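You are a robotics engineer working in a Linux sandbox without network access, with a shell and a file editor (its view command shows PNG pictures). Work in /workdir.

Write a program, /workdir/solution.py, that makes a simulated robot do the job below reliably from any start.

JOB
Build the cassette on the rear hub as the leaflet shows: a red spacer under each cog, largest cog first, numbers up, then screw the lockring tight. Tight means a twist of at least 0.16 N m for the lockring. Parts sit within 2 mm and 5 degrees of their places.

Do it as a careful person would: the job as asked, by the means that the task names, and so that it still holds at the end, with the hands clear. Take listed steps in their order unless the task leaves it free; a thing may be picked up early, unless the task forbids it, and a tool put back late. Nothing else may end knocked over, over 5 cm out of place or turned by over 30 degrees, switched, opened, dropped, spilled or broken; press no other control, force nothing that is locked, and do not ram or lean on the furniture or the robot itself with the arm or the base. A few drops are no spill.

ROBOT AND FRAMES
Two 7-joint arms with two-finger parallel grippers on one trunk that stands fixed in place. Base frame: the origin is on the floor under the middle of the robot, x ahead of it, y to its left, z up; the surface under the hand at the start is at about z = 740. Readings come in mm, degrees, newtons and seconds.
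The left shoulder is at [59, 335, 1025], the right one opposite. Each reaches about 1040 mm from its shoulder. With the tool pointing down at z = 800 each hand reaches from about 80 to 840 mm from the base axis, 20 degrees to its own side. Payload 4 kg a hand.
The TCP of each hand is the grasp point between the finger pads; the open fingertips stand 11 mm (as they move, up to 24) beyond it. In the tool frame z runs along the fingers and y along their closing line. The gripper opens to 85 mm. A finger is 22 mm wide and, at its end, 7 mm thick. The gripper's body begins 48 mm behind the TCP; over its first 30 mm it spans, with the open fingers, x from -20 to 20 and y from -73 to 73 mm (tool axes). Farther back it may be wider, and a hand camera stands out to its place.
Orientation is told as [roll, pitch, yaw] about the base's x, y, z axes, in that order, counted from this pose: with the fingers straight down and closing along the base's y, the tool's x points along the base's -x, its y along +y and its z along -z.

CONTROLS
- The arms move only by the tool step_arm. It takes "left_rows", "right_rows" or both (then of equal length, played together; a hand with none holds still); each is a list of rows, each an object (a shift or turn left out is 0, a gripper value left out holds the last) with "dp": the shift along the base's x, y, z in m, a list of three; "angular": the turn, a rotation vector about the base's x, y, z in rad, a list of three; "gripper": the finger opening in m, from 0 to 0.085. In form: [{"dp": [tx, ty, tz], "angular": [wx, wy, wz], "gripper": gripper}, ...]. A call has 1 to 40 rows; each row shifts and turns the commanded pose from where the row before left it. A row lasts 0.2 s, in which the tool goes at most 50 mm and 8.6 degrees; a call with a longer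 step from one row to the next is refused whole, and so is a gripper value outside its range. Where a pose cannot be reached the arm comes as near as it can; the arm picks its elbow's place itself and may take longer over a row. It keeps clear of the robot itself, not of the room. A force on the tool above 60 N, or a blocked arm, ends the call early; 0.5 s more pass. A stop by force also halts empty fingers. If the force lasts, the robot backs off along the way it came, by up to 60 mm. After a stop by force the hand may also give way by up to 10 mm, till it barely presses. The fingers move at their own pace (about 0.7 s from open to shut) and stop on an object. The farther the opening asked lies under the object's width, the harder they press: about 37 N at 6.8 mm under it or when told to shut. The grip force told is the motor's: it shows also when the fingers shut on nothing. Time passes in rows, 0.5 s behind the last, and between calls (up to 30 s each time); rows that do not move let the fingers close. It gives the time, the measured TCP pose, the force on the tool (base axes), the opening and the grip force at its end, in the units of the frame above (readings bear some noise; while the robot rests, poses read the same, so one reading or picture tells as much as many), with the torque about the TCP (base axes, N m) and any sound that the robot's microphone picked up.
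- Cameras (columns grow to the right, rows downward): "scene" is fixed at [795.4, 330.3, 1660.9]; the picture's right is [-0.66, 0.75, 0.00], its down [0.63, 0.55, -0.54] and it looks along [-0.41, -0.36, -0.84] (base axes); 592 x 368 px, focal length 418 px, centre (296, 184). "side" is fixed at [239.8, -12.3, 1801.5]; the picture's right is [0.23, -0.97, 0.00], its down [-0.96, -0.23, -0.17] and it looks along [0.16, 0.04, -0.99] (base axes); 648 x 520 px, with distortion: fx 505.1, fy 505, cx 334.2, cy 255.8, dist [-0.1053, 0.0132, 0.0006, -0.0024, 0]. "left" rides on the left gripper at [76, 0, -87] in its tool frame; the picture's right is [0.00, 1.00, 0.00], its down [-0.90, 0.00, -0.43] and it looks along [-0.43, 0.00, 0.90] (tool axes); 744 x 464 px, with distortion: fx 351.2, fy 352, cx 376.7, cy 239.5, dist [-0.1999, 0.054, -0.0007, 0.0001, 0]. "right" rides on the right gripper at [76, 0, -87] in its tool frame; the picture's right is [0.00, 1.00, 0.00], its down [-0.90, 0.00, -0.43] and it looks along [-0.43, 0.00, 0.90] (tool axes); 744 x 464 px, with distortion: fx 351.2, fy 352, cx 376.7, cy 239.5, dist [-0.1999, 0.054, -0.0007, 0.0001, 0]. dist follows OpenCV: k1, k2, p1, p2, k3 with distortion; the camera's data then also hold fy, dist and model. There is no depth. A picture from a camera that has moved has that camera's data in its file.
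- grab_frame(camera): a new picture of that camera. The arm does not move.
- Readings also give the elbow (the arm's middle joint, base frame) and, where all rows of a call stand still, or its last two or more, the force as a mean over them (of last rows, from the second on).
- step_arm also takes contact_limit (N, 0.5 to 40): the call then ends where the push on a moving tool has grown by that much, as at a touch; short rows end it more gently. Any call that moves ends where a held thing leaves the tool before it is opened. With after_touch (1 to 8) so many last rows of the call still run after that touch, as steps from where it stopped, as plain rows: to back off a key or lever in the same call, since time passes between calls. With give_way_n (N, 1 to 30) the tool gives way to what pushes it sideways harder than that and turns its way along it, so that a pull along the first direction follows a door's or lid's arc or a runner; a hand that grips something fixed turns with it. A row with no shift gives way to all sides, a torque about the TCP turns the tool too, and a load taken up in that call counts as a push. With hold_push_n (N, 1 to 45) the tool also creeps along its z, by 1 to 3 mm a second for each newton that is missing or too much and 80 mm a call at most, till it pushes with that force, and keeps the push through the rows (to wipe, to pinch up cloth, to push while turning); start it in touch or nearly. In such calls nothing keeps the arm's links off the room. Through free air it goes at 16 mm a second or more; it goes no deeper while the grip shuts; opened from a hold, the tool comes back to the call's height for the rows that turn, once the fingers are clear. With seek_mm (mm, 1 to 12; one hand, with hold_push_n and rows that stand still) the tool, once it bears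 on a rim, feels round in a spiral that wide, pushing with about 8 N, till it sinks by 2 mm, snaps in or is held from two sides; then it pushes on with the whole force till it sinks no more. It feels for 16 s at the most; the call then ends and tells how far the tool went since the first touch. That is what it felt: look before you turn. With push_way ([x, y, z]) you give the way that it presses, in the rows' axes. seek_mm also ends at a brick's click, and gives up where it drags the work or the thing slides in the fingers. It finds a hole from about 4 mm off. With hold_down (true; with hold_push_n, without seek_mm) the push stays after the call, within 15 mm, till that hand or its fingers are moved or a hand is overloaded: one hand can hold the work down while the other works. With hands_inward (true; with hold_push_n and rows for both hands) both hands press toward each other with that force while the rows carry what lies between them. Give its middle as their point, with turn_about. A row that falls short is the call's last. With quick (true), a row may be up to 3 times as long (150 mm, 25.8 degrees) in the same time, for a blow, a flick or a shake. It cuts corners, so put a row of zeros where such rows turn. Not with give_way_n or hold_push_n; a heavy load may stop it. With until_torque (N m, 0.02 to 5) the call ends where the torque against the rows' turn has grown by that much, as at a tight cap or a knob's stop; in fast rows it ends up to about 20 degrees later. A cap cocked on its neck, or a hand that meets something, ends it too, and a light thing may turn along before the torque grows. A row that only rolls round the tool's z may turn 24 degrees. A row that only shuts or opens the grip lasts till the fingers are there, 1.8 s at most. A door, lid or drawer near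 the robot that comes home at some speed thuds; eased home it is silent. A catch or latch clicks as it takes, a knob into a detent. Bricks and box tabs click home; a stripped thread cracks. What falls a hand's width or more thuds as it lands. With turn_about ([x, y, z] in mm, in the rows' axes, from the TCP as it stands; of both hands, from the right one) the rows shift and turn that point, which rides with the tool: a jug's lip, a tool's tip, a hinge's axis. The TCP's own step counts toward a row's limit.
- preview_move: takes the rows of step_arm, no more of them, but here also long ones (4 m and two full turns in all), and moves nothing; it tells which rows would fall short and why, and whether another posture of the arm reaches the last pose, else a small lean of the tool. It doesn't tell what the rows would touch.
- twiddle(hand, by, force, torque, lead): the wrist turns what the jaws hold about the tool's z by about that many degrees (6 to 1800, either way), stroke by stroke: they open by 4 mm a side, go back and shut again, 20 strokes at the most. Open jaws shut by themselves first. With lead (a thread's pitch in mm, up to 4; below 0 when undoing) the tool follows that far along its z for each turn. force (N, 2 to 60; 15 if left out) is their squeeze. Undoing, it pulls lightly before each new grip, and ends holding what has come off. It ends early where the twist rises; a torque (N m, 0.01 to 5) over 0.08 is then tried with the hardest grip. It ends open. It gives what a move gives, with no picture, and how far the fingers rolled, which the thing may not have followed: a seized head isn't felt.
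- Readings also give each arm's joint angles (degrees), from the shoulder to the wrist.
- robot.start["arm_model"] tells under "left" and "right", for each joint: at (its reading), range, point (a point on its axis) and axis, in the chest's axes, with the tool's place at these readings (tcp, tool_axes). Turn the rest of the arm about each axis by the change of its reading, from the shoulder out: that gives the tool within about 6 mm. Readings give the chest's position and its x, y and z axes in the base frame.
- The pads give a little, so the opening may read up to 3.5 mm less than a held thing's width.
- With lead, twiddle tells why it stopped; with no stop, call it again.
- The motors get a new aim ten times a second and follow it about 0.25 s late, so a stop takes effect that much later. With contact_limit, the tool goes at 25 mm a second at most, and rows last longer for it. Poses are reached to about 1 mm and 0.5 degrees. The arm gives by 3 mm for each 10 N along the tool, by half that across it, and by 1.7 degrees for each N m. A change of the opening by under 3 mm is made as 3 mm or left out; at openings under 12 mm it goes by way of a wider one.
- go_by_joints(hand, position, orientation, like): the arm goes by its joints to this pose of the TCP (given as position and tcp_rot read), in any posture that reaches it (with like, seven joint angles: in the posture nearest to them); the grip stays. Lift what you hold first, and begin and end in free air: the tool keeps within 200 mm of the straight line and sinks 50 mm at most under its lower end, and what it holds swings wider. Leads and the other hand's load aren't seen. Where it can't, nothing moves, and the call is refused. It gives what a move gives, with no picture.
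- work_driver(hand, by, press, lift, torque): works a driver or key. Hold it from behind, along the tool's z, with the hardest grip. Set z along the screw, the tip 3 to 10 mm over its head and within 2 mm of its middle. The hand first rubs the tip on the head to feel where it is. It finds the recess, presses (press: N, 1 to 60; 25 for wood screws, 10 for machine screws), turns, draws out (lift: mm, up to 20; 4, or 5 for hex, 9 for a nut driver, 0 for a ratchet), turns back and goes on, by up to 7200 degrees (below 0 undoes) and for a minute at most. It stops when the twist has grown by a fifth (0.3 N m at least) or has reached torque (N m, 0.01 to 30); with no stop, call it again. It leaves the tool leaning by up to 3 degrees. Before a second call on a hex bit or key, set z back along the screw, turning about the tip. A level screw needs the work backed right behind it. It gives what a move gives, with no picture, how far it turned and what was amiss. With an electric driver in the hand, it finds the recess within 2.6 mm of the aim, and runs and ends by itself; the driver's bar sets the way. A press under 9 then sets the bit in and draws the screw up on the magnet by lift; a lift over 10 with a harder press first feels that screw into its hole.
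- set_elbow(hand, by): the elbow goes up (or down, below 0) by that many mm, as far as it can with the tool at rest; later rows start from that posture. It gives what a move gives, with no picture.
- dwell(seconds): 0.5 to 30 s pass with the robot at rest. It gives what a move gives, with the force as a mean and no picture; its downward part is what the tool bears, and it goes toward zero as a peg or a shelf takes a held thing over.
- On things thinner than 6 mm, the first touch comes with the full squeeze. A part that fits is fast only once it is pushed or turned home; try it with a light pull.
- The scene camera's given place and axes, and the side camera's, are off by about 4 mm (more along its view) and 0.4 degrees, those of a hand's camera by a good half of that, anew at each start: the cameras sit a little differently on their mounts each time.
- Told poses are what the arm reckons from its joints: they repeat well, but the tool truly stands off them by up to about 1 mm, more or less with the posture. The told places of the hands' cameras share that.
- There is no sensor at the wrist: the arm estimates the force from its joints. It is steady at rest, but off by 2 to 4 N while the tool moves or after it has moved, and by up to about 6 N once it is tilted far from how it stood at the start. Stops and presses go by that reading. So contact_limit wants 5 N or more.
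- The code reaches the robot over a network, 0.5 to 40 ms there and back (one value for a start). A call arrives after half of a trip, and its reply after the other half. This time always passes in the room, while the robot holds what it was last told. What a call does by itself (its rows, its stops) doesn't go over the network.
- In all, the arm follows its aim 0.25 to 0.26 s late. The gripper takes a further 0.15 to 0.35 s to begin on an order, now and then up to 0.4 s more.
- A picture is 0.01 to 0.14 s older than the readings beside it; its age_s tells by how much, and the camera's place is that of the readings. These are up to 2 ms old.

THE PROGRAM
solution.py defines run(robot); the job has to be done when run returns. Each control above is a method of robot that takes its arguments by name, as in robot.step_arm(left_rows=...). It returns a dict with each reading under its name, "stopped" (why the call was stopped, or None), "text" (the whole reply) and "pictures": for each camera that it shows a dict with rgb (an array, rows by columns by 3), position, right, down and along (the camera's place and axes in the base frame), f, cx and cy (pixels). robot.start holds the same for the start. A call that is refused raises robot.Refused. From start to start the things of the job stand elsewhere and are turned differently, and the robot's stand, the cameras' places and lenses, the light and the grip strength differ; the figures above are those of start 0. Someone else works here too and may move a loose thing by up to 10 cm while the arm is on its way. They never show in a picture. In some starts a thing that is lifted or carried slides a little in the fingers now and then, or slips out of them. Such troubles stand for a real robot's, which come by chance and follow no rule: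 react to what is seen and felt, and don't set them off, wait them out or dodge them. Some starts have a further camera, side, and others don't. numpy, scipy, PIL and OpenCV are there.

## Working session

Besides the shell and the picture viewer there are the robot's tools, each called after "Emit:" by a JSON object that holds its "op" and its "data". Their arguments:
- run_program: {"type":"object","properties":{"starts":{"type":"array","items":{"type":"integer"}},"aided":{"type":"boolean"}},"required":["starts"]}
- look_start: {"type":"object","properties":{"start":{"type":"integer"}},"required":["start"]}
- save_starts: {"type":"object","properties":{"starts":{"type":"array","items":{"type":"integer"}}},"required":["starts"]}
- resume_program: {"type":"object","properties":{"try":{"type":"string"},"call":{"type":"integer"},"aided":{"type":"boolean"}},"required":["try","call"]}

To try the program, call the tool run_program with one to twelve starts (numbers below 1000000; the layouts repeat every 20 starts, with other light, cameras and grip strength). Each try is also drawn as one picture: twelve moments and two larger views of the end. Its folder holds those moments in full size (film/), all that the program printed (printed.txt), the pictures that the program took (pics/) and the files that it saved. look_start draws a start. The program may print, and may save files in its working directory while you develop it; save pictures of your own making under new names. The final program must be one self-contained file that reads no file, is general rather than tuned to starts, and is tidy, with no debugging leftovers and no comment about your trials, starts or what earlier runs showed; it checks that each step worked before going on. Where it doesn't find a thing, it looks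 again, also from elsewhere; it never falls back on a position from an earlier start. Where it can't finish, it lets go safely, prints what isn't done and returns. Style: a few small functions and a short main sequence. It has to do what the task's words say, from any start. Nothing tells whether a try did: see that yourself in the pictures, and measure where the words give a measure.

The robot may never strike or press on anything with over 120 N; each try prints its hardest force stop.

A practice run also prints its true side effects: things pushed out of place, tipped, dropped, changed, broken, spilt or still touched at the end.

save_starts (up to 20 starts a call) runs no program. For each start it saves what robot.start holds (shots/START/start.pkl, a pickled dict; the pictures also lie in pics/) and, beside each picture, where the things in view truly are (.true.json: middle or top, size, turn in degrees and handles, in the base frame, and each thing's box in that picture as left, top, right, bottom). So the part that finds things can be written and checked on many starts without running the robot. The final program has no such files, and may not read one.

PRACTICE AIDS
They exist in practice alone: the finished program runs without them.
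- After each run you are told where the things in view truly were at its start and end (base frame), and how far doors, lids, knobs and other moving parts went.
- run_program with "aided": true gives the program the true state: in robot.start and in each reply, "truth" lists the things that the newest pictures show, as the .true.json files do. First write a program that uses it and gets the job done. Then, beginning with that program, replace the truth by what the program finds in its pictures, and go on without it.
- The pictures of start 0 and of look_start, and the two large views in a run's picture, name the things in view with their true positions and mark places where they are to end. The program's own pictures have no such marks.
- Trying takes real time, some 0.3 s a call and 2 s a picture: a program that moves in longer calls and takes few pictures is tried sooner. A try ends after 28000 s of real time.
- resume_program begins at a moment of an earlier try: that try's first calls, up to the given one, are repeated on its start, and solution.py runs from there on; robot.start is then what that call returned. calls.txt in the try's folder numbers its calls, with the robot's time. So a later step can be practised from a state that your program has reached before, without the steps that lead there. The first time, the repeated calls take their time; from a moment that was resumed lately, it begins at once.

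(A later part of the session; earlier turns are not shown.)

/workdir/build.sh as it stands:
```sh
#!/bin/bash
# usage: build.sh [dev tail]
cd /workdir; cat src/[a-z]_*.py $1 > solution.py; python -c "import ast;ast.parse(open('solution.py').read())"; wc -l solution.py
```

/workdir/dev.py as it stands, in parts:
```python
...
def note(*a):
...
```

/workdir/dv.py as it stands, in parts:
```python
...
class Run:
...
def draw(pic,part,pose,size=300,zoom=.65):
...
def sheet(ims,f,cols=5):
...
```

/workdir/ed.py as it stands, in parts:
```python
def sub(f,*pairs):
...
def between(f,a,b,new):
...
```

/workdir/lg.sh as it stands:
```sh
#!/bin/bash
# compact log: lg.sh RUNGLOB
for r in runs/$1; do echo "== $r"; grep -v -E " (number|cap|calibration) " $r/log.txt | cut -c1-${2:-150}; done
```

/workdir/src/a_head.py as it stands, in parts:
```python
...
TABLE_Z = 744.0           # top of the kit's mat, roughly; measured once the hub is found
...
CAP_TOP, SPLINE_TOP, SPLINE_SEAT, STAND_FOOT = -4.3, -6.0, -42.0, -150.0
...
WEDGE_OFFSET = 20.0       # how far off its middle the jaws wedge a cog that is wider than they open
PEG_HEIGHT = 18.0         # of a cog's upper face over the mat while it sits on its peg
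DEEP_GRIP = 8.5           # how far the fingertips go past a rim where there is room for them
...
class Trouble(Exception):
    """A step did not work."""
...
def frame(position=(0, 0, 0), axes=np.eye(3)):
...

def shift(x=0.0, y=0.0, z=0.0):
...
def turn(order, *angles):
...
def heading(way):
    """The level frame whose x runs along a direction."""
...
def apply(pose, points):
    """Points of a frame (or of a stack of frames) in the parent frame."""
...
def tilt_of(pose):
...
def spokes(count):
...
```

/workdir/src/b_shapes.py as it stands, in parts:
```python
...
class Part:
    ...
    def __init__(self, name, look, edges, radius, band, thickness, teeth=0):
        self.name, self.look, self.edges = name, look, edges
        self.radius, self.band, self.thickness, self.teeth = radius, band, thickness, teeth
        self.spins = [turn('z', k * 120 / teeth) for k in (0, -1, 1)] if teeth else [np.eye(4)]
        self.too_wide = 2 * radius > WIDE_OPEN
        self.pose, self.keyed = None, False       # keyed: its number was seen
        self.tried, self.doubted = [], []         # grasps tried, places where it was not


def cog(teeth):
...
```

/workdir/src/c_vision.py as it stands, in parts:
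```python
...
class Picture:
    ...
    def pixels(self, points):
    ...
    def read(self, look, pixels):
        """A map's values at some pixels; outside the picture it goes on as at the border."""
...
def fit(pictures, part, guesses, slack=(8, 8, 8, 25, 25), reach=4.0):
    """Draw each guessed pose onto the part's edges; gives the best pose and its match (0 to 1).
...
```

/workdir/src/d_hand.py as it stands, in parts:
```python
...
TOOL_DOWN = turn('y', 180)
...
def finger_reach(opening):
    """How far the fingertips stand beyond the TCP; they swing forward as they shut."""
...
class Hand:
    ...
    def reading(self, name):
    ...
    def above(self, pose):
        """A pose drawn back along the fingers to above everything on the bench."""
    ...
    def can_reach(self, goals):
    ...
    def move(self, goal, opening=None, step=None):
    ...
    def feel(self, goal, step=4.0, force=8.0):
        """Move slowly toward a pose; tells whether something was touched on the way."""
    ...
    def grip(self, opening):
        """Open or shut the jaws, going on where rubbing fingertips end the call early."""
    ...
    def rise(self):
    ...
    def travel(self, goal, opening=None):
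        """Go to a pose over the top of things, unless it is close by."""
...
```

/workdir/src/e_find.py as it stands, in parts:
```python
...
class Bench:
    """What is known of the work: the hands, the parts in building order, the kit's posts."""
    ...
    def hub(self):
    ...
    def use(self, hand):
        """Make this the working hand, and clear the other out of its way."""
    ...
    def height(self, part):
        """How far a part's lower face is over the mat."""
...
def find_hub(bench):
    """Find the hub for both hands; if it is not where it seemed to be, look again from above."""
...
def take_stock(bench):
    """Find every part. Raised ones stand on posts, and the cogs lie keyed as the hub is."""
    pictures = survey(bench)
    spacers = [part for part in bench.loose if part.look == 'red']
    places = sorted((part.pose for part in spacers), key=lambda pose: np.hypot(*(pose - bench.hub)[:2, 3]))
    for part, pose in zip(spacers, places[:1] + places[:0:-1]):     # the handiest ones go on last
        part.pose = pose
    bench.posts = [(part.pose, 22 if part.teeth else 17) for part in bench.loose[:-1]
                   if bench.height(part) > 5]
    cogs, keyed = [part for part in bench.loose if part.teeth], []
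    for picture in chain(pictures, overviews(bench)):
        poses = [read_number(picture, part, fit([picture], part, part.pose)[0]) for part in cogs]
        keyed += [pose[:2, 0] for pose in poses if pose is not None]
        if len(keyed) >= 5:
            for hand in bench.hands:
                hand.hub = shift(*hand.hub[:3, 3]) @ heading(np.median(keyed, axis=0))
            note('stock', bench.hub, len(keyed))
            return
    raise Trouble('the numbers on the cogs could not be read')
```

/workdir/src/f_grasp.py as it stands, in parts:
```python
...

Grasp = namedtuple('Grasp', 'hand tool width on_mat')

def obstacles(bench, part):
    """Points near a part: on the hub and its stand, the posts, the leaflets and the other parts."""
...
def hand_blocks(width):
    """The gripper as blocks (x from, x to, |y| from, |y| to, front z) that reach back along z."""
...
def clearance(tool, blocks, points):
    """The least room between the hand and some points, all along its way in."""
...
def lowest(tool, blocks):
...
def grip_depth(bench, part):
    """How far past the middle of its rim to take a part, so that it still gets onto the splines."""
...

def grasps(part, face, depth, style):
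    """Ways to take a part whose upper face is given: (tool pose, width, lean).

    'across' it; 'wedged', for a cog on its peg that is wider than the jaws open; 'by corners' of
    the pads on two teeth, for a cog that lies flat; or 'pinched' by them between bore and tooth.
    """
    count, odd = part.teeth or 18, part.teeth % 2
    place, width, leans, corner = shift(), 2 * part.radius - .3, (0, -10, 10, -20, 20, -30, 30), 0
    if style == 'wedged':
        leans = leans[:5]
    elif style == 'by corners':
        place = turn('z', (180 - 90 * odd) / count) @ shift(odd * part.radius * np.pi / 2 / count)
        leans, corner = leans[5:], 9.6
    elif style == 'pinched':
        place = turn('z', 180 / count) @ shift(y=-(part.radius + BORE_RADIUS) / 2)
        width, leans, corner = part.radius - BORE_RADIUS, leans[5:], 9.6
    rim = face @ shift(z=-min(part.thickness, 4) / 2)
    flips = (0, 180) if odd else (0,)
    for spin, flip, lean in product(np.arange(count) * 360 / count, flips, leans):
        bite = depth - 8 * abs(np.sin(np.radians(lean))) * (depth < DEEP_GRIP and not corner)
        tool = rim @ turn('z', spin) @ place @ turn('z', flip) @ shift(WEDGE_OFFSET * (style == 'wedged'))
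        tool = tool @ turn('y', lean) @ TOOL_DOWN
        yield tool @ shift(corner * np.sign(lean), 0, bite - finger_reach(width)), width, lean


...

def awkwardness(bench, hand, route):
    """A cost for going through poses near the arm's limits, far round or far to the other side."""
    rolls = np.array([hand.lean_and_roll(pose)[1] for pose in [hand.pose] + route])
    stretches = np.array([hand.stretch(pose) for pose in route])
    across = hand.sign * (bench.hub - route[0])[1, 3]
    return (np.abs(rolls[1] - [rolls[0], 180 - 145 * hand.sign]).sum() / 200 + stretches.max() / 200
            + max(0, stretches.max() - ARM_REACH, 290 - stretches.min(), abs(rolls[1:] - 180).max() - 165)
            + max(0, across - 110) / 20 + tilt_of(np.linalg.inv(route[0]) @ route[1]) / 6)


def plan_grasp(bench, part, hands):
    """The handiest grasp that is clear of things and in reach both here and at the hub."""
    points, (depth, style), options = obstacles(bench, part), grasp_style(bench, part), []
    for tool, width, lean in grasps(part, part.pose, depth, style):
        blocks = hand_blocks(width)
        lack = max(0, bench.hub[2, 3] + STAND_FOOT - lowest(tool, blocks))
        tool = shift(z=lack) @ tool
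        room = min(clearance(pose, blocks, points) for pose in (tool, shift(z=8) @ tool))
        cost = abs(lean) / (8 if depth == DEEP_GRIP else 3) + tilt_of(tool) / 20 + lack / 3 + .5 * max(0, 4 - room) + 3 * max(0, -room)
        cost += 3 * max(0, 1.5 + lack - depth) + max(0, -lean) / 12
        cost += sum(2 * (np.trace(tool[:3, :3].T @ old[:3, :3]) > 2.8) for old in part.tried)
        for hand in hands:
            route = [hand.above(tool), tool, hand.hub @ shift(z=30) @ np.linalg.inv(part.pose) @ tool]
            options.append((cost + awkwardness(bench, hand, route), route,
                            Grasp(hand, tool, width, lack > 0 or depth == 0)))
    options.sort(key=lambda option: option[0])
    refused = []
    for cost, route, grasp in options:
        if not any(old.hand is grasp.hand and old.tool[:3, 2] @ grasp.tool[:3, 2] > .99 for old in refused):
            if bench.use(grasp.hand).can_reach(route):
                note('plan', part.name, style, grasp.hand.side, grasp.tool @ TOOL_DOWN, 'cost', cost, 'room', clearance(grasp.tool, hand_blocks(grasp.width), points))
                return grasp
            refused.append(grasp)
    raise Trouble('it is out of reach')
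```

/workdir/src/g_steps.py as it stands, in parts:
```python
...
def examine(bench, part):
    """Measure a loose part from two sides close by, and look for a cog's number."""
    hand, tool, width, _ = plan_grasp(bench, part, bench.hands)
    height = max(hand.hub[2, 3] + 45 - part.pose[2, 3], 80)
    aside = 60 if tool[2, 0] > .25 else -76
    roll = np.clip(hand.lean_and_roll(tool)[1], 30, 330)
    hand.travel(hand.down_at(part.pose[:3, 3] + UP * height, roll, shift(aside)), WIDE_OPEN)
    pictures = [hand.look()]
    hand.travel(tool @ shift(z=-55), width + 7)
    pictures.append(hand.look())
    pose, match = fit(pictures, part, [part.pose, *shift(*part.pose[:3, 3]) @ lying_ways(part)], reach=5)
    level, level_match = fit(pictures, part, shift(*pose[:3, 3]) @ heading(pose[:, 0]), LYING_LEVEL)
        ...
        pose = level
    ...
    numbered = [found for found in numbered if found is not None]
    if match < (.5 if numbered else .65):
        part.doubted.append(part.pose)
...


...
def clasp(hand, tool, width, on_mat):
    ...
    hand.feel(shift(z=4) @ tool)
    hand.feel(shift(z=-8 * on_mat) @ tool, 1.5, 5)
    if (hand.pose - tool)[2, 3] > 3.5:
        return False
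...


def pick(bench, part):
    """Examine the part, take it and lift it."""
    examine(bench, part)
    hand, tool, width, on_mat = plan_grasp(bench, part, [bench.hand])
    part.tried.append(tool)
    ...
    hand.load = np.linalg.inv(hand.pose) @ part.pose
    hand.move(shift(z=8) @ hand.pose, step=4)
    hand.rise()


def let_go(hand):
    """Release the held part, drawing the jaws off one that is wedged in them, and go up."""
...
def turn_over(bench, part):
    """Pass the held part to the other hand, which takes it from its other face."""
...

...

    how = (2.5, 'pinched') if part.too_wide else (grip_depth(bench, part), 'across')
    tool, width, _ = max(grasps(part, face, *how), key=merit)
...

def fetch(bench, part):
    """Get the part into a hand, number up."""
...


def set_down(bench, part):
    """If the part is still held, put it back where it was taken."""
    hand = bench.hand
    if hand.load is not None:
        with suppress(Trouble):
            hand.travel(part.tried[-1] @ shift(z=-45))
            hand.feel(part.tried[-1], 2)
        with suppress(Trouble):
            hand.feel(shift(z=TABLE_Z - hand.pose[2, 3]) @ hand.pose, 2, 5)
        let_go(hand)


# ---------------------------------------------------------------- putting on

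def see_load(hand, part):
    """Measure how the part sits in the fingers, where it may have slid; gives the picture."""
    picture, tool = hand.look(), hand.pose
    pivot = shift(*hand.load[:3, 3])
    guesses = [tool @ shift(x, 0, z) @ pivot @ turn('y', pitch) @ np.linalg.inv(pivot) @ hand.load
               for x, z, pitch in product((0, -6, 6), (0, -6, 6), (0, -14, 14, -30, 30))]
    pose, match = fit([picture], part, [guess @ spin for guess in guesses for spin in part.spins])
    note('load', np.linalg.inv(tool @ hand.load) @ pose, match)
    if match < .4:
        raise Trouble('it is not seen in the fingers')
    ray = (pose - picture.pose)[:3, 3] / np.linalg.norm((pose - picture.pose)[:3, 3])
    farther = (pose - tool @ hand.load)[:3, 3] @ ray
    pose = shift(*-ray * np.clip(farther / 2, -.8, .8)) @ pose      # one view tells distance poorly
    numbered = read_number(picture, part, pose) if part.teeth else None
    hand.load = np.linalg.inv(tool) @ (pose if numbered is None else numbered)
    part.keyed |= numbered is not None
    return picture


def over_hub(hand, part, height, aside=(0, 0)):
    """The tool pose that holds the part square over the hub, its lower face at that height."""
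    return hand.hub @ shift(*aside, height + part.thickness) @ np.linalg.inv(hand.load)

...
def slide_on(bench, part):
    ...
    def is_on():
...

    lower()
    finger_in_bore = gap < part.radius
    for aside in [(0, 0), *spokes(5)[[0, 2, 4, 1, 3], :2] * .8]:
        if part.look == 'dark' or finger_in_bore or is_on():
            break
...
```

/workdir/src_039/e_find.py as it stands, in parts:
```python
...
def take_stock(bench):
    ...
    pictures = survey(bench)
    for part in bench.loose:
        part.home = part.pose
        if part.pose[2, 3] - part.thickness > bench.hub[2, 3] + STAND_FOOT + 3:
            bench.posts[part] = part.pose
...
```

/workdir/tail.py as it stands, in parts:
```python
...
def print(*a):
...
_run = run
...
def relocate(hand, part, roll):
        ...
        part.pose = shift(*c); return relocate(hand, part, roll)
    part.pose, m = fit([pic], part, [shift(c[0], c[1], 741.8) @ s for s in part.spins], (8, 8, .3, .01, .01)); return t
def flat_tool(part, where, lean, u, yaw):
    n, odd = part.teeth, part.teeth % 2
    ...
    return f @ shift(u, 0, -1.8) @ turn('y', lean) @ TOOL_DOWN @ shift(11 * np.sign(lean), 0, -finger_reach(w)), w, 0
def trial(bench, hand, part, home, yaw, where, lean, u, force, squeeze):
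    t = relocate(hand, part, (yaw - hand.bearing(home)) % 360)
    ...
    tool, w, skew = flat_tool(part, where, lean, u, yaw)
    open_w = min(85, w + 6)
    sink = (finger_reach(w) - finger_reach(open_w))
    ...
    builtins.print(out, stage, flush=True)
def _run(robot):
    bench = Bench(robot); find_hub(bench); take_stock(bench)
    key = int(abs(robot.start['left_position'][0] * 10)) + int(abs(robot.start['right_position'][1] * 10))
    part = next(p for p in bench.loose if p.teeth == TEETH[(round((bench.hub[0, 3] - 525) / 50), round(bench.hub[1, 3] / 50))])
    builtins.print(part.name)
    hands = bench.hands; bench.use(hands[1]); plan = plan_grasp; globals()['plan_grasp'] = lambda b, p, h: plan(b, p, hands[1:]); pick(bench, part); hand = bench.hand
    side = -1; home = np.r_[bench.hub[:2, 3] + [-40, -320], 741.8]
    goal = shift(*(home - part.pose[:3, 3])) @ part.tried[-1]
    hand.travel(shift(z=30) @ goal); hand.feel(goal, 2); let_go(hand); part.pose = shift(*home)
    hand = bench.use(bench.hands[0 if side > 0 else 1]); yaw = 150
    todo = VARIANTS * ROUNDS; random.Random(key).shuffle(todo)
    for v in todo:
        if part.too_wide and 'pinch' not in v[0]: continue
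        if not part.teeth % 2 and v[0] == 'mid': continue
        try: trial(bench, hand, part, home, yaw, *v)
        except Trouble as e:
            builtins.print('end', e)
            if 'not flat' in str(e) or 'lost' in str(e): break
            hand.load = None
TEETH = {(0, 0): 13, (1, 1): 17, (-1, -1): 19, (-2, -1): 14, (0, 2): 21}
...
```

```bash
cd /workdir && ./lg.sh '054_start304' 200 | grep -v -E " (found) " | tail -14; python - <<'E'
exec(open('dv.py').read())
R=Run('054_start304'); print(len(R.files))
E
./lg.sh '054_start300' 200 | grep -A75 "12T cog: DROPPED" | grep -v -E " (found|plan) "
```

```text
  304 p39 examine spacer 3 [273.8, 156.8, 757.3]/[-0.0, 0.0, -0.4] 0.86 [0.7817540168762207, 0.7716090679168701] TRUE cassette  [274.0, 157.0, 755.0] -90.0 0
  304 p39 plan spacer 3 across left [275.6, 158.3, 768.9]/[0.0, 10.0, 39.6] cost 5.56 room 2.71
  314 p39 picked [276.3, 157.9, 769.4]/[-0.0, 10.0, 39.6] 40.7 [-0.9, -0.7, -1.0]
  322 p39 ## spacer 3: DROPPED at [ 3.  1. 40.]
  324 p40 seated [-0.0, 0.1, -4.6]/[2.2, 0.1, 0.0] 0.15
  371 p48 plan spacer 3 across right [427.8, -64.4, 889.8]/[20.9, 36.0, -67.1] cost 8.28 room -0.14
  381 p50 examine spacer 3 [430.2, -55.6, 877.6]/[-46.0, -52.0, 21.1] 0.35 [0.07925477623939514, 0.621992826461792] TRUE cassette  [432.0, -58.0, 880.0] -85.0 64
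  381 p50 ## spacer 3: it is not where it was seen
  392 p51 seated [-0.0, 0.2, -2.5]/[2.5, -0.6, -0.0] 0.13
  450 p59 plan spacer 3 across right [428.0, -64.0, 889.9]/[16.4, 37.4, -72.0] cost 7.52 room 1.02
  459 p61 examine spacer 3 [429.8, -55.7, 877.1]/[-42.8, -47.7, 18.3] 0.35 [0.07732243090867996, 0.6421785950660706] TRUE cassette  [432.0, -58.0, 880.0] -85.0 64
  459 p61 ## spacer 3: it is not where it was seen
  470 p62 seated [-0.0, 0.1, -2.9]/[2.4, -0.4, -0.0] 0.15
  555 p74 ## Not done, as not found: spacer 3: spacer 3, 17T cog, spacer 4, 16T cog, spacer 5, 15T cog, spacer 6, 14T cog, spacer 7, 13T cog, spacer 8, 12T cog, lockring, tightening.
74
  766 p97 ## 12T cog: DROPPED at [-0.  0. 41.]
  768 p98 seated None 0.51
  780 p101 examine 12T cog [412.0, -111.3, 746.3]/[0.0, 0.0, -3.8] 0.98 [0.9818964004516602, 0.9848349690437317] TRUE twelve-to [413.0, -112.0, 745.0] 26.0 180
  791 p101 picked [414.4, -112.1, 770.9]/[0.2, 29.9, -18.7] 41.3 [0.5, 0.3, 2.9]
  792 p101 ## 12T cog: the grasp missed
  796 p102 seated None 0.53
  810 p105 examine 12T cog [410.8, -111.7, 746.1]/[0.0, 0.0, -3.9] 0.94 [0.9418373107910156, 0.9368457794189453] TRUE twelve-to [412.0, -112.0, 745.0] 26.0 180
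  818 p105 picked [409.3, -112.6, 771.2]/[0.3, 30.2, 161.4] 41.7 [-2.0, -0.7, 5.7]
  820 p105 ## 12T cog: the grasp missed
  827 p106 seated None 0.49
  837 p109 examine 12T cog [411.8, -111.2, 746.7]/[-0.0, 0.0, -3.3] 0.99 [0.9873766303062439, 0.9850976467132568] TRUE twelve-to [413.0, -112.0, 745.0] 27.0 180
  848 p109 picked [409.9, -110.3, 767.9]/[0.0, -30.2, -18.4] 51.9 [-3.3, -0.5, 4.7]
  849 p109 ## 12T cog: it slipped out of the fingers
  853 p110 seated None 0.54
  866 p113 examine 12T cog [415.2, -110.1, 745.9]/[-0.0, 0.0, -2.8] 0.99 [0.992668867111206, 0.9855884909629822] TRUE twelve-to [416.0, -110.0, 745.0] 27.0 180
  877 p113 picked [417.4, -110.5, 767.9]/[0.2, 29.8, -17.6] 52.3 [2.6, -0.7, 1.9]
  879 p113 ## 12T cog: it slipped out of the fingers
  882 p114 seated None 0.56
  893 p117 examine 12T cog [411.4, -115.0, 744.2]/[0.0, -0.0, 5.5] 0.94 [0.9361481070518494, 0.9471552968025208] TRUE twelve-to [411.0, -116.0, 745.0] 36.0 180
  901 p117 picked [413.0, -114.2, 769.2]/[-0.5, 29.9, 50.4] 39.4 [-1.6, -0.5, 6.2]
  903 p117 ## 12T cog: the grasp missed
  907 p118 seated None 0.48
  917 p121 examine 12T cog [416.7, -122.3, 746.0]/[0.0, 0.0, 4.2] 0.98 [0.9779829382896423, 0.975947916507721] TRUE twelve-to [418.0, -123.0, 745.0] 34.0 180
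  934 p121 picked [415.8, -122.7, 770.4]/[-0.3, 30.4, 169.0] 39.8 [-2.5, -1.0, 7.9]
  936 p121 ## 12T cog: the grasp missed
  945 p122 seated None 0.54
  960 p125 examine 12T cog [417.7, -117.2, 745.7]/[-0.0, -0.0, -1.9] 0.97 [0.9567345380783081, 0.9790015816688538] TRUE twelve-to [418.0, -117.0, 745.0] 28.0 180
  967 p125 picked [421.4, -117.4, 770.0]/[-0.3, 29.6, 13.1] 42.1 [-1.6, 1.6, 6.1]
  969 p125 ## 12T cog: the grasp missed
  973 p126 seated None 0.49
  982 p129 examine 12T cog [415.5, -119.8, 746.4]/[0.0, 0.0, -3.4] 0.97 [0.967860758304596, 0.9771656394004822] TRUE twelve-to [417.0, -120.0, 745.0] 27.0 180
  994 p129 picked [418.3, -120.3, 768.1]/[0.1, 30.0, -18.3] 52.3 [0.8, 1.0, 3.6]
  997 p130 load [0.3, 1.3, 0.9]/[0.9, 2.5, 0.1] 0.9
  999 p130 ## 12T cog: it slipped out of the fingers
 1001 p131 seated None 0.55
 1031 p137 examine 12T cog [584.3, -41.0, 748.5]/[3.3, 0.5, 18.2] 0.69 [0.3746841251850128, 1.0] TRUE twelve-to [586.0, -42.0, 747.0] 18.0 6
 1039 p137 picked [586.4, -44.5, 767.7]/[0.1, 33.3, -57.1] 52.6 [-1.0, 0.0, 3.2]
 1049 p138 load [-1.8, 0.4, -1.2]/[3.3, 1.6, 0.4] 0.56
 1052 p139 load [0.2, 0.1, 0.6]/[-0.5, -1.8, 0.1] 0.58
 1054 p139 aim [-0.5, -0.5, -3.3]/[-0.0, -0.0, 0.0]
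 1056 p139 depth 3.43 [-2.5, -0.8, 2.0] tips -1.2
 1056 p140 load [-0.3, 0.1, 0.9]/[-3.6, 2.1, -0.1] 0.61
 1056 p140 seen 2.94 [-0.5, 0.0, -7.1]/[-3.4, 2.1, 0.0]
 1060 p141 load [0.2, -0.3, -1.2]/[4.6, 1.6, 0.3] 0.6
 1063 p142 load [-0.0, 0.2, -0.0]/[0.4, 0.8, -0.3] 0.62
 1065 p142 aim [-0.3, -0.3, -2.6]/[-0.1, 0.1, 0.1]
 1067 p142 depth 3.02 [-1.7, 0.7, 3.1] tips -2.39
 1067 p143 load [-0.2, -0.0, 0.5]/[0.3, 1.9, -0.0] 0.7
 1067 p143 seen 2.74 [0.1, 0.4, -6.9]/[0.5, 1.9, 0.1]
```

```bash
cd /workdir && ./lg.sh '056_start27' 200 | grep -v -E " (found) " | tail; python - <<'E'
exec(open('dv.py').read())
R=Run('051_start219')
p=cog(21)
ims=[]
pic=R.pic(20); pose=shift(569.8,235.5,763.5)
pose,m=fit([pic],p,pose); im=draw(pic,p,pose,700,.4); ims.append(im)
pic=R.pic(19); pose,m=fit([pic],p,pose); im=draw(pic,p,pose,700,.4); ims.append(im)
sheet(ims,'v/a.png',2)
E
```

```text
== runs/056_start27
   66 p13 stock [524.9, 99.9, 895.2]/[0.0, 0.0, 0.0] 8
   84 p13 plan 21T cog wedged right [561.1, 265.2, 765.7]/[0.1, 20.2, -111.4] cost 8.34 room 5.9
   95 p15 examine 21T cog [570.5, 287.4, 762.4]/[-0.0, -0.0, -0.1] 1.0 [1.0, 0.9899342656135559] TRUE twenty-on [570.0, 286.0, 761.0] -90.0 0
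   95 p15 plan 21T cog wedged right [565.8, 267.1, 763.8]/[0.0, 20.0, -103.0] cost 7.6 room 6.96
  106 p15 picked [567.7, 274.5, 770.3]/[-0.1, 19.7, -103.0] 86.4 [-1.4, -2.3, 0.8]
```

View /workdir/v/a.png

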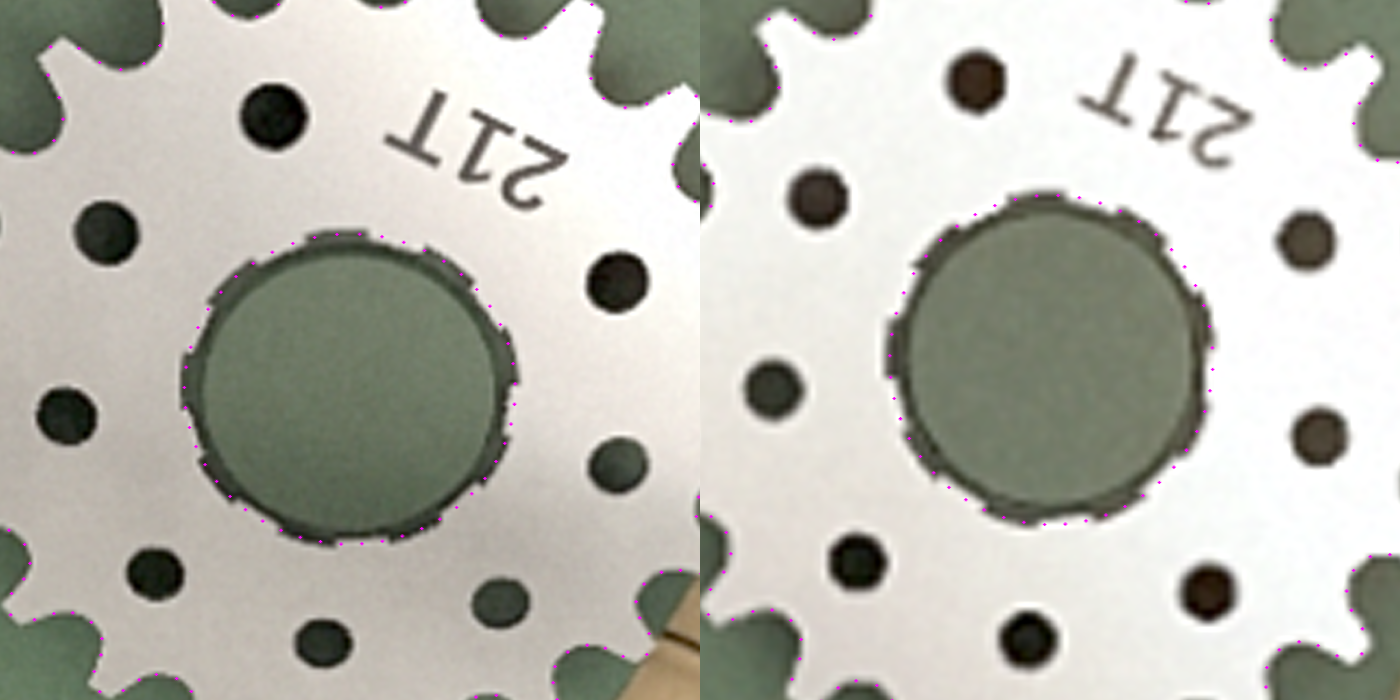

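```bash
cd /workdir && python - <<'E'
s=open('x6.py').read()
a=s.index('def flat_tool'); b=s.index('def trial')
s=s[:a]+'''def lug_phase(pic, part):
    sp = spokes(180); v = sum(pic.read('bright', pic.pixels(apply(part.pose, sp * r)[None]))[0] for r in (16.4, 16.8, 17.2))
    return np.degrees(np.angle((v * np.exp(9j * np.radians(np.arange(180) * 2))).sum())) / 9
def flat_tool(part, where, lean, u, yaw):
    R = part.radius
    if where == 'chord':
        f = frame(part.pose[:3, 3]) @ turn('z', yaw) @ shift(u); w = 2 * np.sqrt(R * R - u * u); u = 0
    else:
        fs = [part.pose @ turn('z', k * 40 + PHASE[0] + 90 + 20 * (where == 'notch')) @ shift(y=-(R + 16.2) / 2) for k in range(9)]
        fs += [f @ turn('z', 180) for f in fs]
        f = min(fs, key=lambda f: abs((np.degrees(np.arctan2(f[1, 0], f[0, 0])) - yaw + 180) % 360 - 180)); w = R - 16.2
    return f @ shift(u, 0, -1.8) @ turn('y', lean) @ TOOL_DOWN @ shift(11 * np.sign(lean), 0, -finger_reach(w)), w, 0
PHASE = [0]
'''+s[b:]
s=s.replace("741.8","745.8").replace("(8, 8, .3, .01, .01)); return t","(8, 8, .3, .01, .01)); PHASE[0] = lug_phase(pic, part); return t")
s=s.replace("open_w = min(85, w + 6)","open_w = min(85, w + 8)")
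a=s.index('def _run')
s=s[:a]+'''def _run(robot):
    bench = Bench(robot); find_hub(bench); take_stock(bench)
    key = int(abs(robot.start['left_position'][0] * 10))
    part = bench.loose[1]; examine(bench, part); hand = bench.hand
    tool = part.pose @ turn('z', 360 / 21) @ shift(28) @ TOOL_DOWN @ shift(z=5 - finger_reach(82))
    hand.travel(tool @ shift(z=-30), 85); hand.feel(tool); hand.grip(60); hand.load = np.linalg.inv(hand.pose) @ part.pose; hand.rise()
    home = np.r_[bench.hub[:2, 3] + [25, 108], 745.8]
    goal = shift(*(home - part.pose[:3, 3])) @ tool
    hand.travel(shift(z=30) @ goal); hand.feel(goal, 2); let_go(hand); part.pose = shift(*home)
    todo = VARIANTS * ROUNDS; random.Random(key).shuffle(todo)
    for v in todo:
        try: trial(bench, hand, part, home, 76, *v)
        except Trouble as e:
            builtins.print('end', e)
            if 'not flat' in str(e) or 'lost' in str(e): break
            hand.load = None
ROUNDS = 2
VARIANTS = [('lug', 45, .7, 8, 11), ('lug', 45, .7, 8, 3), ('lug', 30, 1, 8, 11), ('lug', 45, 0, 8, 11), ('notch', 45, .7, 8, 11), ('chord', 45, 19, 8, 11), ('chord', 30, 19, 8, 11), ('chord', 45, -19, 8, 11)]
'''
open('x7.py','w').write(s)
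E
cat dev.py x7.py > tail.py; ./build.sh tail.py
```

```text
1203 solution.py
```

Emit:
{"op": "run_program", "data": {"starts": [20,37], "aided": true}}

```text
start 20: the program crashed; ended at 107 s after 53 calls; force stops 0; side effects: none; picture: runs/057_start20/film.png
truly, at the start (base frame, mm): cassette spacer middle [374.0, 207.0, 755.0], turned -90.0 degrees; twenty-one-tooth cog middle [570.0, 186.0, 761.0], turned -90.0 degrees; cassette spacer middle [374.0, 138.0, 755.0], turned -90.0 degrees; nineteen-tooth cog middle [635.0, 90.0, 761.0], turned -90.0 degrees; cassette spacer middle [374.0, 69.0, 755.0], turned -90.0 degrees; seventeen-tooth cog middle [635.0, -88.0, 761.0], turned -90.0 degrees; cassette spacer middle [374.0, 0.0, 755.0], turned -90.0 degrees; sixteen-tooth cog middle [568.0, -190.0, 761.0], turned -90.0 degrees; cassette spacer middle [374.0, -69.0, 755.0], turned -90.0 degrees; fifteen-tooth cog middle [458.0, 198.0, 761.0], turned -90.0 degrees; cassette spacer middle [374.0, -138.0, 755.0], turned -90.0 degrees; fourteen-tooth cog middle [462.0, 103.0, 761.0], turned -90.0 degrees; cassette spacer middle [374.0, -207.0, 755.0], turned -90.0 degrees; thirteen-tooth cog middle [462.0, -103.0, 761.0], turned -90.0 degrees; cassette spacer middle [442.0, 0.0, 755.0], turned -90.0 degrees; twelve-tooth cog middle [458.0, -198.0, 761.0], turned -90.0 degrees
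truly, at the end (base frame, mm): cassette spacer middle [374.0, 207.0, 755.0], turned -90.0 degrees; twenty-one-tooth cog middle [550.0, 181.0, 759.0], turned -100.0 degrees; cassette spacer middle [374.0, 138.0, 755.0], turned -90.0 degrees; nineteen-tooth cog middle [635.0, 90.0, 761.0], turned -90.0 degrees; cassette spacer middle [374.0, 69.0, 755.0], turned -90.0 degrees; seventeen-tooth cog middle [635.0, -88.0, 761.0], turned -90.0 degrees; cassette spacer middle [374.0, 0.0, 755.0], turned -90.0 degrees; sixteen-tooth cog middle [568.0, -190.0, 761.0], turned -90.0 degrees; cassette spacer middle [374.0, -69.0, 755.0], turned -90.0 degrees; fifteen-tooth cog middle [458.0, 198.0, 761.0], turned -90.0 degrees; cassette spacer middle [374.0, -138.0, 755.0], turned -90.0 degrees; fourteen-tooth cog middle [462.0, 103.0, 761.0], turned -90.0 degrees; cassette spacer middle [374.0, -207.0, 755.0], turned -90.0 degrees; thirteen-tooth cog middle [462.0, -103.0, 761.0], turned -90.0 degrees; cassette spacer middle [442.0, 0.0, 755.0], turned -90.0 degrees; twelve-tooth cog middle [458.0, -198.0, 761.0], turned -90.0 degrees
Traceback (most recent call last):
  File "solution.py", line 1132, in run
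    _run(Spy(robot)); builtins.print('sim %.0f s, real %.0f s, %d pictures' % (CLOCK[0], time.time() - T0, NPIC[0]), {k: round(v) for k, v in SPENT.items()})
    ~~~~^^^^^^^^^^^^
  File "solution.py", line 1191, in _run
    hand.travel(tool @ shift(z=-30), 85); hand.feel(tool); hand.grip(60); hand.load = np.linalg.inv(hand.pose) @ part.pose; hand.rise()
                                                                                                                            ~~~~~~~~~^^
  File "solution.py", line 387, in rise
    self.move(self.above(self.pose))
    ~~~~~~~~~^^^^^^^^^^^^^^^^^^^^^^^
  File "solution.py", line 369, in move
    self.play(rows + [{}])
    ~~~~~~~~~^^^^^^^^^^^^^
  File "solution.py", line 354, in play
    raise Trouble('it slipped out of the fingers')
<run_path>.Trouble: it slipped out of the fingers

start 37: the program crashed; ended at 107 s after 54 calls; force stops 0; side effects: none; picture: runs/057_start37/film.png
truly, at the start (base frame, mm): cassette spacer middle [374.0, 157.0, 755.0], turned -90.0 degrees; twenty-one-tooth cog middle [570.0, 136.0, 761.0], turned -90.0 degrees; cassette spacer middle [374.0, 88.0, 755.0], turned -90.0 degrees; nineteen-tooth cog middle [635.0, 40.0, 761.0], turned -90.0 degrees; cassette spacer middle [374.0, 19.0, 755.0], turned -90.0 degrees; seventeen-tooth cog middle [635.0, -138.0, 761.0], turned -90.0 degrees; cassette spacer middle [374.0, -50.0, 755.0], turned -90.0 degrees; sixteen-tooth cog middle [568.0, -240.0, 761.0], turned -90.0 degrees; cassette spacer middle [374.0, -119.0, 755.0], turned -90.0 degrees; fifteen-tooth cog middle [458.0, 148.0, 761.0], turned -90.0 degrees; cassette spacer middle [374.0, -188.0, 755.0], turned -90.0 degrees; fourteen-tooth cog middle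 [462.0, 53.0, 761.0], turned -90.0 degrees; cassette spacer middle [374.0, -257.0, 755.0], turned -90.0 degrees; thirteen-tooth cog middle [462.0, -153.0, 761.0], turned -90.0 degrees; cassette spacer middle [442.0, -50.0, 755.0], turned -90.0 degrees; twelve-tooth cog middle [458.0, -248.0, 761.0], turned -90.0 degrees
truly, at the end (base frame, mm): cassette spacer middle [374.0, 157.0, 755.0], turned -90.0 degrees; twenty-one-tooth cog middle [550.0, 133.0, 759.0], turned -90.0 degrees; cassette spacer middle [374.0, 88.0, 755.0], turned -90.0 degrees; nineteen-tooth cog middle [635.0, 40.0, 761.0], turned -90.0 degrees; cassette spacer middle [374.0, 19.0, 755.0], turned -90.0 degrees; seventeen-tooth cog middle [635.0, -138.0, 761.0], turned -90.0 degrees; cassette spacer middle [374.0, -50.0, 755.0], turned -90.0 degrees; sixteen-tooth cog middle [568.0, -240.0, 761.0], turned -90.0 degrees; cassette spacer middle [374.0, -119.0, 755.0], turned -90.0 degrees; fifteen-tooth cog middle [458.0, 148.0, 761.0], turned -90.0 degrees; cassette spacer middle [374.0, -188.0, 755.0], turned -90.0 degrees; fourteen-tooth cog middle [462.0, 53.0, 761.0], turned -90.0 degrees; cassette spacer middle [374.0, -257.0, 755.0], turned -90.0 degrees; thirteen-tooth cog middle [462.0, -153.0, 761.0], turned -90.0 degrees; cassette spacer middle [442.0, -50.0, 755.0], turned -90.0 degrees; twelve-tooth cog middle [458.0, -248.0, 761.0], turned -90.0 degrees
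Traceback (most recent call last):
  File "solution.py", line 1132, in run
    _run(Spy(robot)); builtins.print('sim %.0f s, real %.0f s, %d pictures' % (CLOCK[0], time.time() - T0, NPIC[0]), {k: round(v) for k, v in SPENT.items()})
    ~~~~^^^^^^^^^^^^
  File "solution.py", line 1191, in _run
    hand.travel(tool @ shift(z=-30), 85); hand.feel(tool); hand.grip(60); hand.load = np.linalg.inv(hand.pose) @ part.pose; hand.rise()
                                                                                                                            ~~~~~~~~~^^
  File "solution.py", line 387, in rise
    self.move(self.above(self.pose))
    ~~~~~~~~~^^^^^^^^^^^^^^^^^^^^^^^
  File "solution.py", line 369, in move
    self.play(rows + [{}])
    ~~~~~~~~~^^^^^^^^^^^^^
  File "solution.py", line 354, in play
    raise Trouble('it slipped out of the fingers')
<run_path>.Trouble: it slipped out of the fingers
```

```bash
cd /workdir && python - <<'E'
s=open('x7.py').read()
a=s.index("    part = bench.loose[1]; examine"); b=s.index("    todo = VARIANTS")
s=s[:a]+'''    part = bench.loose[1]; pick(bench, part); hand = bench.hand
    home = np.r_[bench.hub[:2, 3] + [25, 108], 745.8]
    goal = shift(*home) @ turn('z', 50) @ np.linalg.inv(hand.load); goal = shift(*(12 * heading(goal[:, 0])[:3, 0] * -1)) @ goal
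    hand.travel(shift(z=30) @ goal); hand.feel(goal, 2); hand.load = None; hand.move(shift(z=3) @ hand.pose); hand.grip(55); hand.grip(85); hand.rise(); part.pose = shift(*home)
'''+s[b:]
s=s.replace("('chord', 45, 19, 8, 11), ('chord', 30, 19, 8, 11), ('chord', 45, -19, 8, 11)","('lug', 45, 1.5, 8, 11), ('lug', 20, 1.5, 8, 11), ('lug', 45, .7, 14, 6)")
open('x7.py','w').write(s)
E
cat dev.py x7.py > tail.py; ./build.sh tail.py
```

```text
1201 solution.py
```

Emit:
{"op": "run_program", "data": {"starts": [20,37], "aided": true}}

```text
start 20: the program ran to its end; ended at 128 s after 66 calls; force stops 0; side effects: cog is still touched; picture: runs/058_start20/film.png
truly, at the start (base frame, mm): cassette spacer middle [374.0, 207.0, 755.0], turned -90.0 degrees; twenty-one-tooth cog middle [570.0, 186.0, 761.0], turned -90.0 degrees; cassette spacer middle [374.0, 138.0, 755.0], turned -90.0 degrees; nineteen-tooth cog middle [635.0, 90.0, 761.0], turned -90.0 degrees; cassette spacer middle [374.0, 69.0, 755.0], turned -90.0 degrees; seventeen-tooth cog middle [635.0, -88.0, 761.0], turned -90.0 degrees; cassette spacer middle [374.0, 0.0, 755.0], turned -90.0 degrees; sixteen-tooth cog middle [568.0, -190.0, 761.0], turned -90.0 degrees; cassette spacer middle [374.0, -69.0, 755.0], turned -90.0 degrees; fifteen-tooth cog middle [458.0, 198.0, 761.0], turned -90.0 degrees; cassette spacer middle [374.0, -138.0, 755.0], turned -90.0 degrees; fourteen-tooth cog middle [462.0, 103.0, 761.0], turned -90.0 degrees; cassette spacer middle [374.0, -207.0, 755.0], turned -90.0 degrees; thirteen-tooth cog middle [462.0, -103.0, 761.0], turned -90.0 degrees; cassette spacer middle [442.0, 0.0, 755.0], turned -90.0 degrees; twelve-tooth cog middle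 [458.0, -198.0, 761.0], turned -90.0 degrees
truly, at the end (base frame, mm): cassette spacer middle [374.0, 207.0, 755.0], turned -90.0 degrees; twenty-one-tooth cog middle [550.0, 108.0, 889.0], turned -41.0 degrees; cassette spacer middle [374.0, 138.0, 755.0], turned -90.0 degrees; nineteen-tooth cog middle [636.0, 90.0, 761.0], turned -90.0 degrees; cassette spacer middle [374.0, 69.0, 755.0], turned -90.0 degrees; seventeen-tooth cog middle [635.0, -88.0, 761.0], turned -90.0 degrees; cassette spacer middle [374.0, 0.0, 755.0], turned -90.0 degrees; sixteen-tooth cog middle [568.0, -190.0, 761.0], turned -90.0 degrees; cassette spacer middle [374.0, -69.0, 755.0], turned -90.0 degrees; fifteen-tooth cog middle [458.0, 198.0, 761.0], turned -90.0 degrees; cassette spacer middle [374.0, -138.0, 755.0], turned -90.0 degrees; fourteen-tooth cog middle [462.0, 103.0, 761.0], turned -90.0 degrees; cassette spacer middle [374.0, -207.0, 755.0], turned -90.0 degrees; thirteen-tooth cog middle [462.0, -103.0, 761.0], turned -90.0 degrees; cassette spacer middle [442.0, 0.0, 755.0], turned -90.0 degrees; twelve-tooth cog middle [458.0, -198.0, 761.0], turned -90.0 degrees
end not flat {'name': 'twenty-one-tooth cog', 'centre': [550.0, 108.0, 889.0], 'size': [89.0, 89.0, 2.0], 'yaw': -41.0, 'tilt': 1, 'foot_top_z': [888.0, 891.0]}
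sim 128 s, real 173 s, 17 pictures {'step_arm': 119, 'grab_frame': 31, 'go_by_joints': 4, 'preview_move': 1}

start 37: the program ran to its end; ended at 131 s after 68 calls; force stops 0; side effects: none; picture: runs/058_start37/film.png
truly, at the start (base frame, mm): cassette spacer middle [374.0, 157.0, 755.0], turned -90.0 degrees; twenty-one-tooth cog middle [570.0, 136.0, 761.0], turned -90.0 degrees; cassette spacer middle [374.0, 88.0, 755.0], turned -90.0 degrees; nineteen-tooth cog middle [635.0, 40.0, 761.0], turned -90.0 degrees; cassette spacer middle [374.0, 19.0, 755.0], turned -90.0 degrees; seventeen-tooth cog middle [635.0, -138.0, 761.0], turned -90.0 degrees; cassette spacer middle [374.0, -50.0, 755.0], turned -90.0 degrees; sixteen-tooth cog middle [568.0, -240.0, 761.0], turned -90.0 degrees; cassette spacer middle [374.0, -119.0, 755.0], turned -90.0 degrees; fifteen-tooth cog middle [458.0, 148.0, 761.0], turned -90.0 degrees; cassette spacer middle [374.0, -188.0, 755.0], turned -90.0 degrees; fourteen-tooth cog middle [462.0, 53.0, 761.0], turned -90.0 degrees; cassette spacer middle [374.0, -257.0, 755.0], turned -90.0 degrees; thirteen-tooth cog middle [462.0, -153.0, 761.0], turned -90.0 degrees; cassette spacer middle [442.0, -50.0, 755.0], turned -90.0 degrees; twelve-tooth cog middle [458.0, -248.0, 761.0], turned -90.0 degrees
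truly, at the end (base frame, mm): cassette spacer middle [374.0, 157.0, 755.0], turned -90.0 degrees; twenty-one-tooth cog middle [546.0, 46.0, 754.0], turned -56.0 degrees; cassette spacer middle [374.0, 88.0, 755.0], turned -90.0 degrees; nineteen-tooth cog middle [631.0, 43.0, 762.0], turned -91.0 degrees; cassette spacer middle [374.0, 19.0, 755.0], turned -90.0 degrees; seventeen-tooth cog middle [635.0, -138.0, 761.0], turned -90.0 degrees; cassette spacer middle [374.0, -50.0, 755.0], turned -90.0 degrees; sixteen-tooth cog middle [568.0, -240.0, 761.0], turned -90.0 degrees; cassette spacer middle [374.0, -119.0, 755.0], turned -90.0 degrees; fifteen-tooth cog middle [458.0, 148.0, 761.0], turned -90.0 degrees; cassette spacer middle [374.0, -188.0, 755.0], turned -90.0 degrees; fourteen-tooth cog middle [462.0, 53.0, 761.0], turned -90.0 degrees; cassette spacer middle [374.0, -257.0, 755.0], turned -90.0 degrees; thirteen-tooth cog middle [462.0, -153.0, 761.0], turned -90.0 degrees; cassette spacer middle [442.0, -50.0, 755.0], turned -90.0 degrees; twelve-tooth cog middle [458.0, -248.0, 761.0], turned -90.0 degrees
end not flat {'name': 'twenty-one-tooth cog', 'centre': [546.0, 46.0, 754.0], 'size': [89.0, 89.0, 2.0], 'yaw': -56.0, 'tilt': 12, 'foot_top_z': [740.0, 767.0]}
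sim 131 s, real 162 s, 17 pictures {'step_arm': 113, 'go_by_joints': 7, 'grab_frame': 24, 'preview_move': 1}
```

```bash
cd /workdir && cp -r src src_054 && cat ed.py && cat > e.py <<'E'
from ed import *
between('f', "def grasps(", "def awkwardness(", '''def grasps(part, face, style, depth):
    """Ways to take a part whose upper face is given: (tool pose, width, lean).

    It is taken 'across', 'pinched' between bore and rim, or 'wedged' in jaws too narrow for it.
    With no depth to reach into, as at a cog that lies flat, the hand leans and its pads' corners bite.
    """
    count, place, width = part.teeth or 18, shift(WEDGE_OFFSET * (style == 'wedged')), 2 * part.radius - .3
    leans, corner = ((0, -10, 10, -20, 20, -30, 30), 0) if depth else ((45, 30), 9.8)
    if style == 'pinched':
        inner = 14 if depth else 16.2
        place, width = shift(y=(part.radius + inner) / 2), part.radius - inner
    rim = face @ shift(z=-min(part.thickness, 4) / 2)
    for spin, lean in product(np.arange(count) * 360 / count, leans[:5] if style == 'wedged' else leans):
        bite = depth - 8 * abs(np.sin(np.radians(lean))) * (0 < depth < DEEP_GRIP)
        for flip in (0, 180) if part.teeth % 2 or style == 'pinched' else (0,):
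            across = place @ turn('z', flip) if style == 'pinched' else turn('z', flip) @ place
            tool = rim @ turn('z', spin) @ across @ turn('y', lean) @ TOOL_DOWN
            yield tool @ shift(corner, 0, bite - finger_reach(width)), width, lean


def grasp_styles(bench, part):
    """The ways and depths in which the part can be taken where it lies."""
    on_peg = abs(bench.height(part) + part.thickness - PEG_HEIGHT) < 4 and tilt_of(part.pose) < 4
    if on_peg or not part.teeth:
        return [('wedged' if part.too_wide else 'across', grip_depth(bench, part))]
    flat = bench.height(part) < 3
    styles = [('pinched', 0 if flat else DEEP_GRIP), ('across', 0 if flat else grip_depth(bench, part))]
    return styles[:1] if part.too_wide else styles


def crowding(tool, width, points):
    """A cost for a pose in which the hand has little room."""
    room = min(clearance(pose, hand_blocks(width), points) for pose in (tool, shift(z=8) @ tool))
    return .5 * max(0, 4 - room) + 3 * max(0, -room)


''')
s=open('src/f_grasp.py').read()
s=s[:s.index("def plan_grasp(")]+'''def handiest(bench, options):
    """Of some (cost, route, grasp), the cheapest grasp whose route its arm can follow."""
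    refused = []
    for _, route, grasp in sorted(options, key=lambda option: option[0]):
        if not any(old.hand is grasp.hand and old.tool[:3, 2] @ grasp.tool[:3, 2] > .99 for old in refused):
            if bench.use(grasp.hand).can_reach(route):
                note('plan', grasp.hand.side, grasp.tool @ TOOL_DOWN, 'width', grasp.width, 'firm', grasp.firm, 'cost', _)
                return grasp
            refused.append(grasp)
    raise Trouble('it is out of reach')


def plan_grasp(bench, part, hands):
    """The handiest grasp that is clear of things and in reach, a firm one also at the hub."""
    points, options = obstacles(bench, part), []
    for style, depth in grasp_styles(bench, part):
        firm = depth > 0 and style != 'pinched'
        for tool, width, lean in grasps(part, part.pose, style, depth):
            lack = max(0, bench.hub[2, 3] + STAND_FOOT - lowest(tool, hand_blocks(width)))
            tool = shift(z=lack) @ tool
            cost = abs(lean - 45 * (not depth)) / (8 if depth == DEEP_GRIP else 3) + max(0, -lean) / 12
            cost += tilt_of(tool) / 20 + lack / 3 + 3 * max(0, 1.5 + lack - depth)
            cost += crowding(tool, width, points) + 8 * (style == 'pinched')
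            cost += sum(2 * (np.trace(tool[:3, :3].T @ old[:3, :3]) > 2.8) for old in part.tried)
            for hand in hands:
                at_hub = hand.hub @ shift(z=30) @ np.linalg.inv(part.pose) @ tool
                route = [hand.above(tool), tool] + [at_hub] * firm
                options.append((cost + awkwardness(bench, hand, route), route,
                                Grasp(hand, tool, width, lack > 0 or not depth, firm)))
    return handiest(bench, options)

'''
s=s.replace("'hand tool width on_mat')","'hand tool width on_mat firm')")
open('src/f_grasp.py','w').write(s)
sub('g', "hand, tool, width, _ = plan_grasp(bench, part, bench.hands)", "hand, tool, width, *_ = plan_grasp(bench, part, bench.hands)",
 "    if match < (.5 if numbered else .65):", "    if match < (.3 if part.look == 'red' else .5 if numbered else .65):",
 "    hand.feel(shift(z=-8 * on_mat) @ tool, 1.5, 5)", "    hand.feel(shift(z=-10 * on_mat) @ tool, 1.5, 8 if on_mat else 5)",
 '''    """Examine the part, take it and lift it."""''', '''    """Examine the part, take it and lift it; tells whether the grip is fit for putting it on."""''',
 "hand, tool, width, on_mat = plan_grasp(bench, part, [bench.hand])", "hand, tool, width, on_mat, firm = plan_grasp(bench, part, [bench.hand])",
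 "    hand.move(shift(z=8) @ hand.pose, step=4)\n    hand.rise()\n", "    hand.move(shift(z=8) @ hand.pose, step=4)\n    hand.rise()\n    return firm\n",
 "    how = (2.5, 'pinched') if part.too_wide else (grip_depth(bench, part), 'across')", "    how = ('pinched', 6) if part.too_wide else ('across', grip_depth(bench, part))",
 "    finger_in_bore = gap < part.radius\n", "",
 "if part.look == 'dark' or finger_in_bore or is_on():", "if part.look == 'dark' or is_on():")
between('g', "def fetch(", "# ---------------------------------------------------------------- putting on", '''def set_down(bench, part):
    """If the part is still held, put it back on its post."""
    hand, options = bench.hand, []
    if hand.load is None:
        return
    part.pose, width = part.home, hand.reading('finger_gap')
    points = obstacles(bench, part)
    for spin in range(0, 360, 20):
        tool = part.home @ turn('z', spin) @ np.linalg.inv(hand.load)
        route = [hand.above(tool), tool]
        options.append((crowding(tool, width, points) + awkwardness(bench, hand, route), route,
                        Grasp(hand, tool, width, False, False)))
    with suppress(Trouble):
        tool = handiest(bench, options).tool
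        hand.travel(shift(z=30) @ tool)
        hand.feel(shift(z=3) @ tool, 3)
    with suppress(Trouble):
        hand.feel(shift(z=TABLE_Z - hand.pose[2, 3]) @ hand.pose, 2, 5)
    let_go(hand)


def fetch(bench, part):
    """Get the part firmly into a hand, number up. A frail grip only takes it back to its post."""
    for _ in range(3):
        firm = pick(bench, part)
        if not part.keyed and (firm or part.too_wide):
            see_load(bench.hand, part)
            if not part.keyed:
                turn_over(bench, part)
        if firm and part.keyed:
            return
        set_down(bench, part)
    raise Trouble('it cannot be got into the hand with its number up')


''')
sub('b', "        self.pose, self.keyed = None, False       # keyed: its number was seen\n", "        self.pose, self.home = None, None         # where it is, and where it stood in the kit\n        self.keyed = False                        # whether its number was seen\n")
sub('e', "    bench.posts = [", "    for part in bench.loose:\n        part.home = shift(*part.pose[:3, 3])\n    bench.posts = [")
E
python e.py && ./build.sh dev.py
```

```text
def sub(f,*pairs):
    f=__import__('glob').glob('/workdir/src/'+f+'_*.py')[0] if len(f)==1 else f
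    s=open(f).read()
    for a,b in zip(pairs[::2],pairs[1::2]):
        assert s.count(a)==1,(f,s.count(a),a); s=s.replace(a,b)
    open(f,'w').write(s)
def between(f,a,b,new):
    f=__import__('glob').glob('/workdir/src/'+f+'_*.py')[0]
    s=open(f).read(); i=s.index(a); j=s.index(b,i) if b else len(s)
    open(f,'w').write(s[:i]+new+s[j:])
1153 solution.py
```

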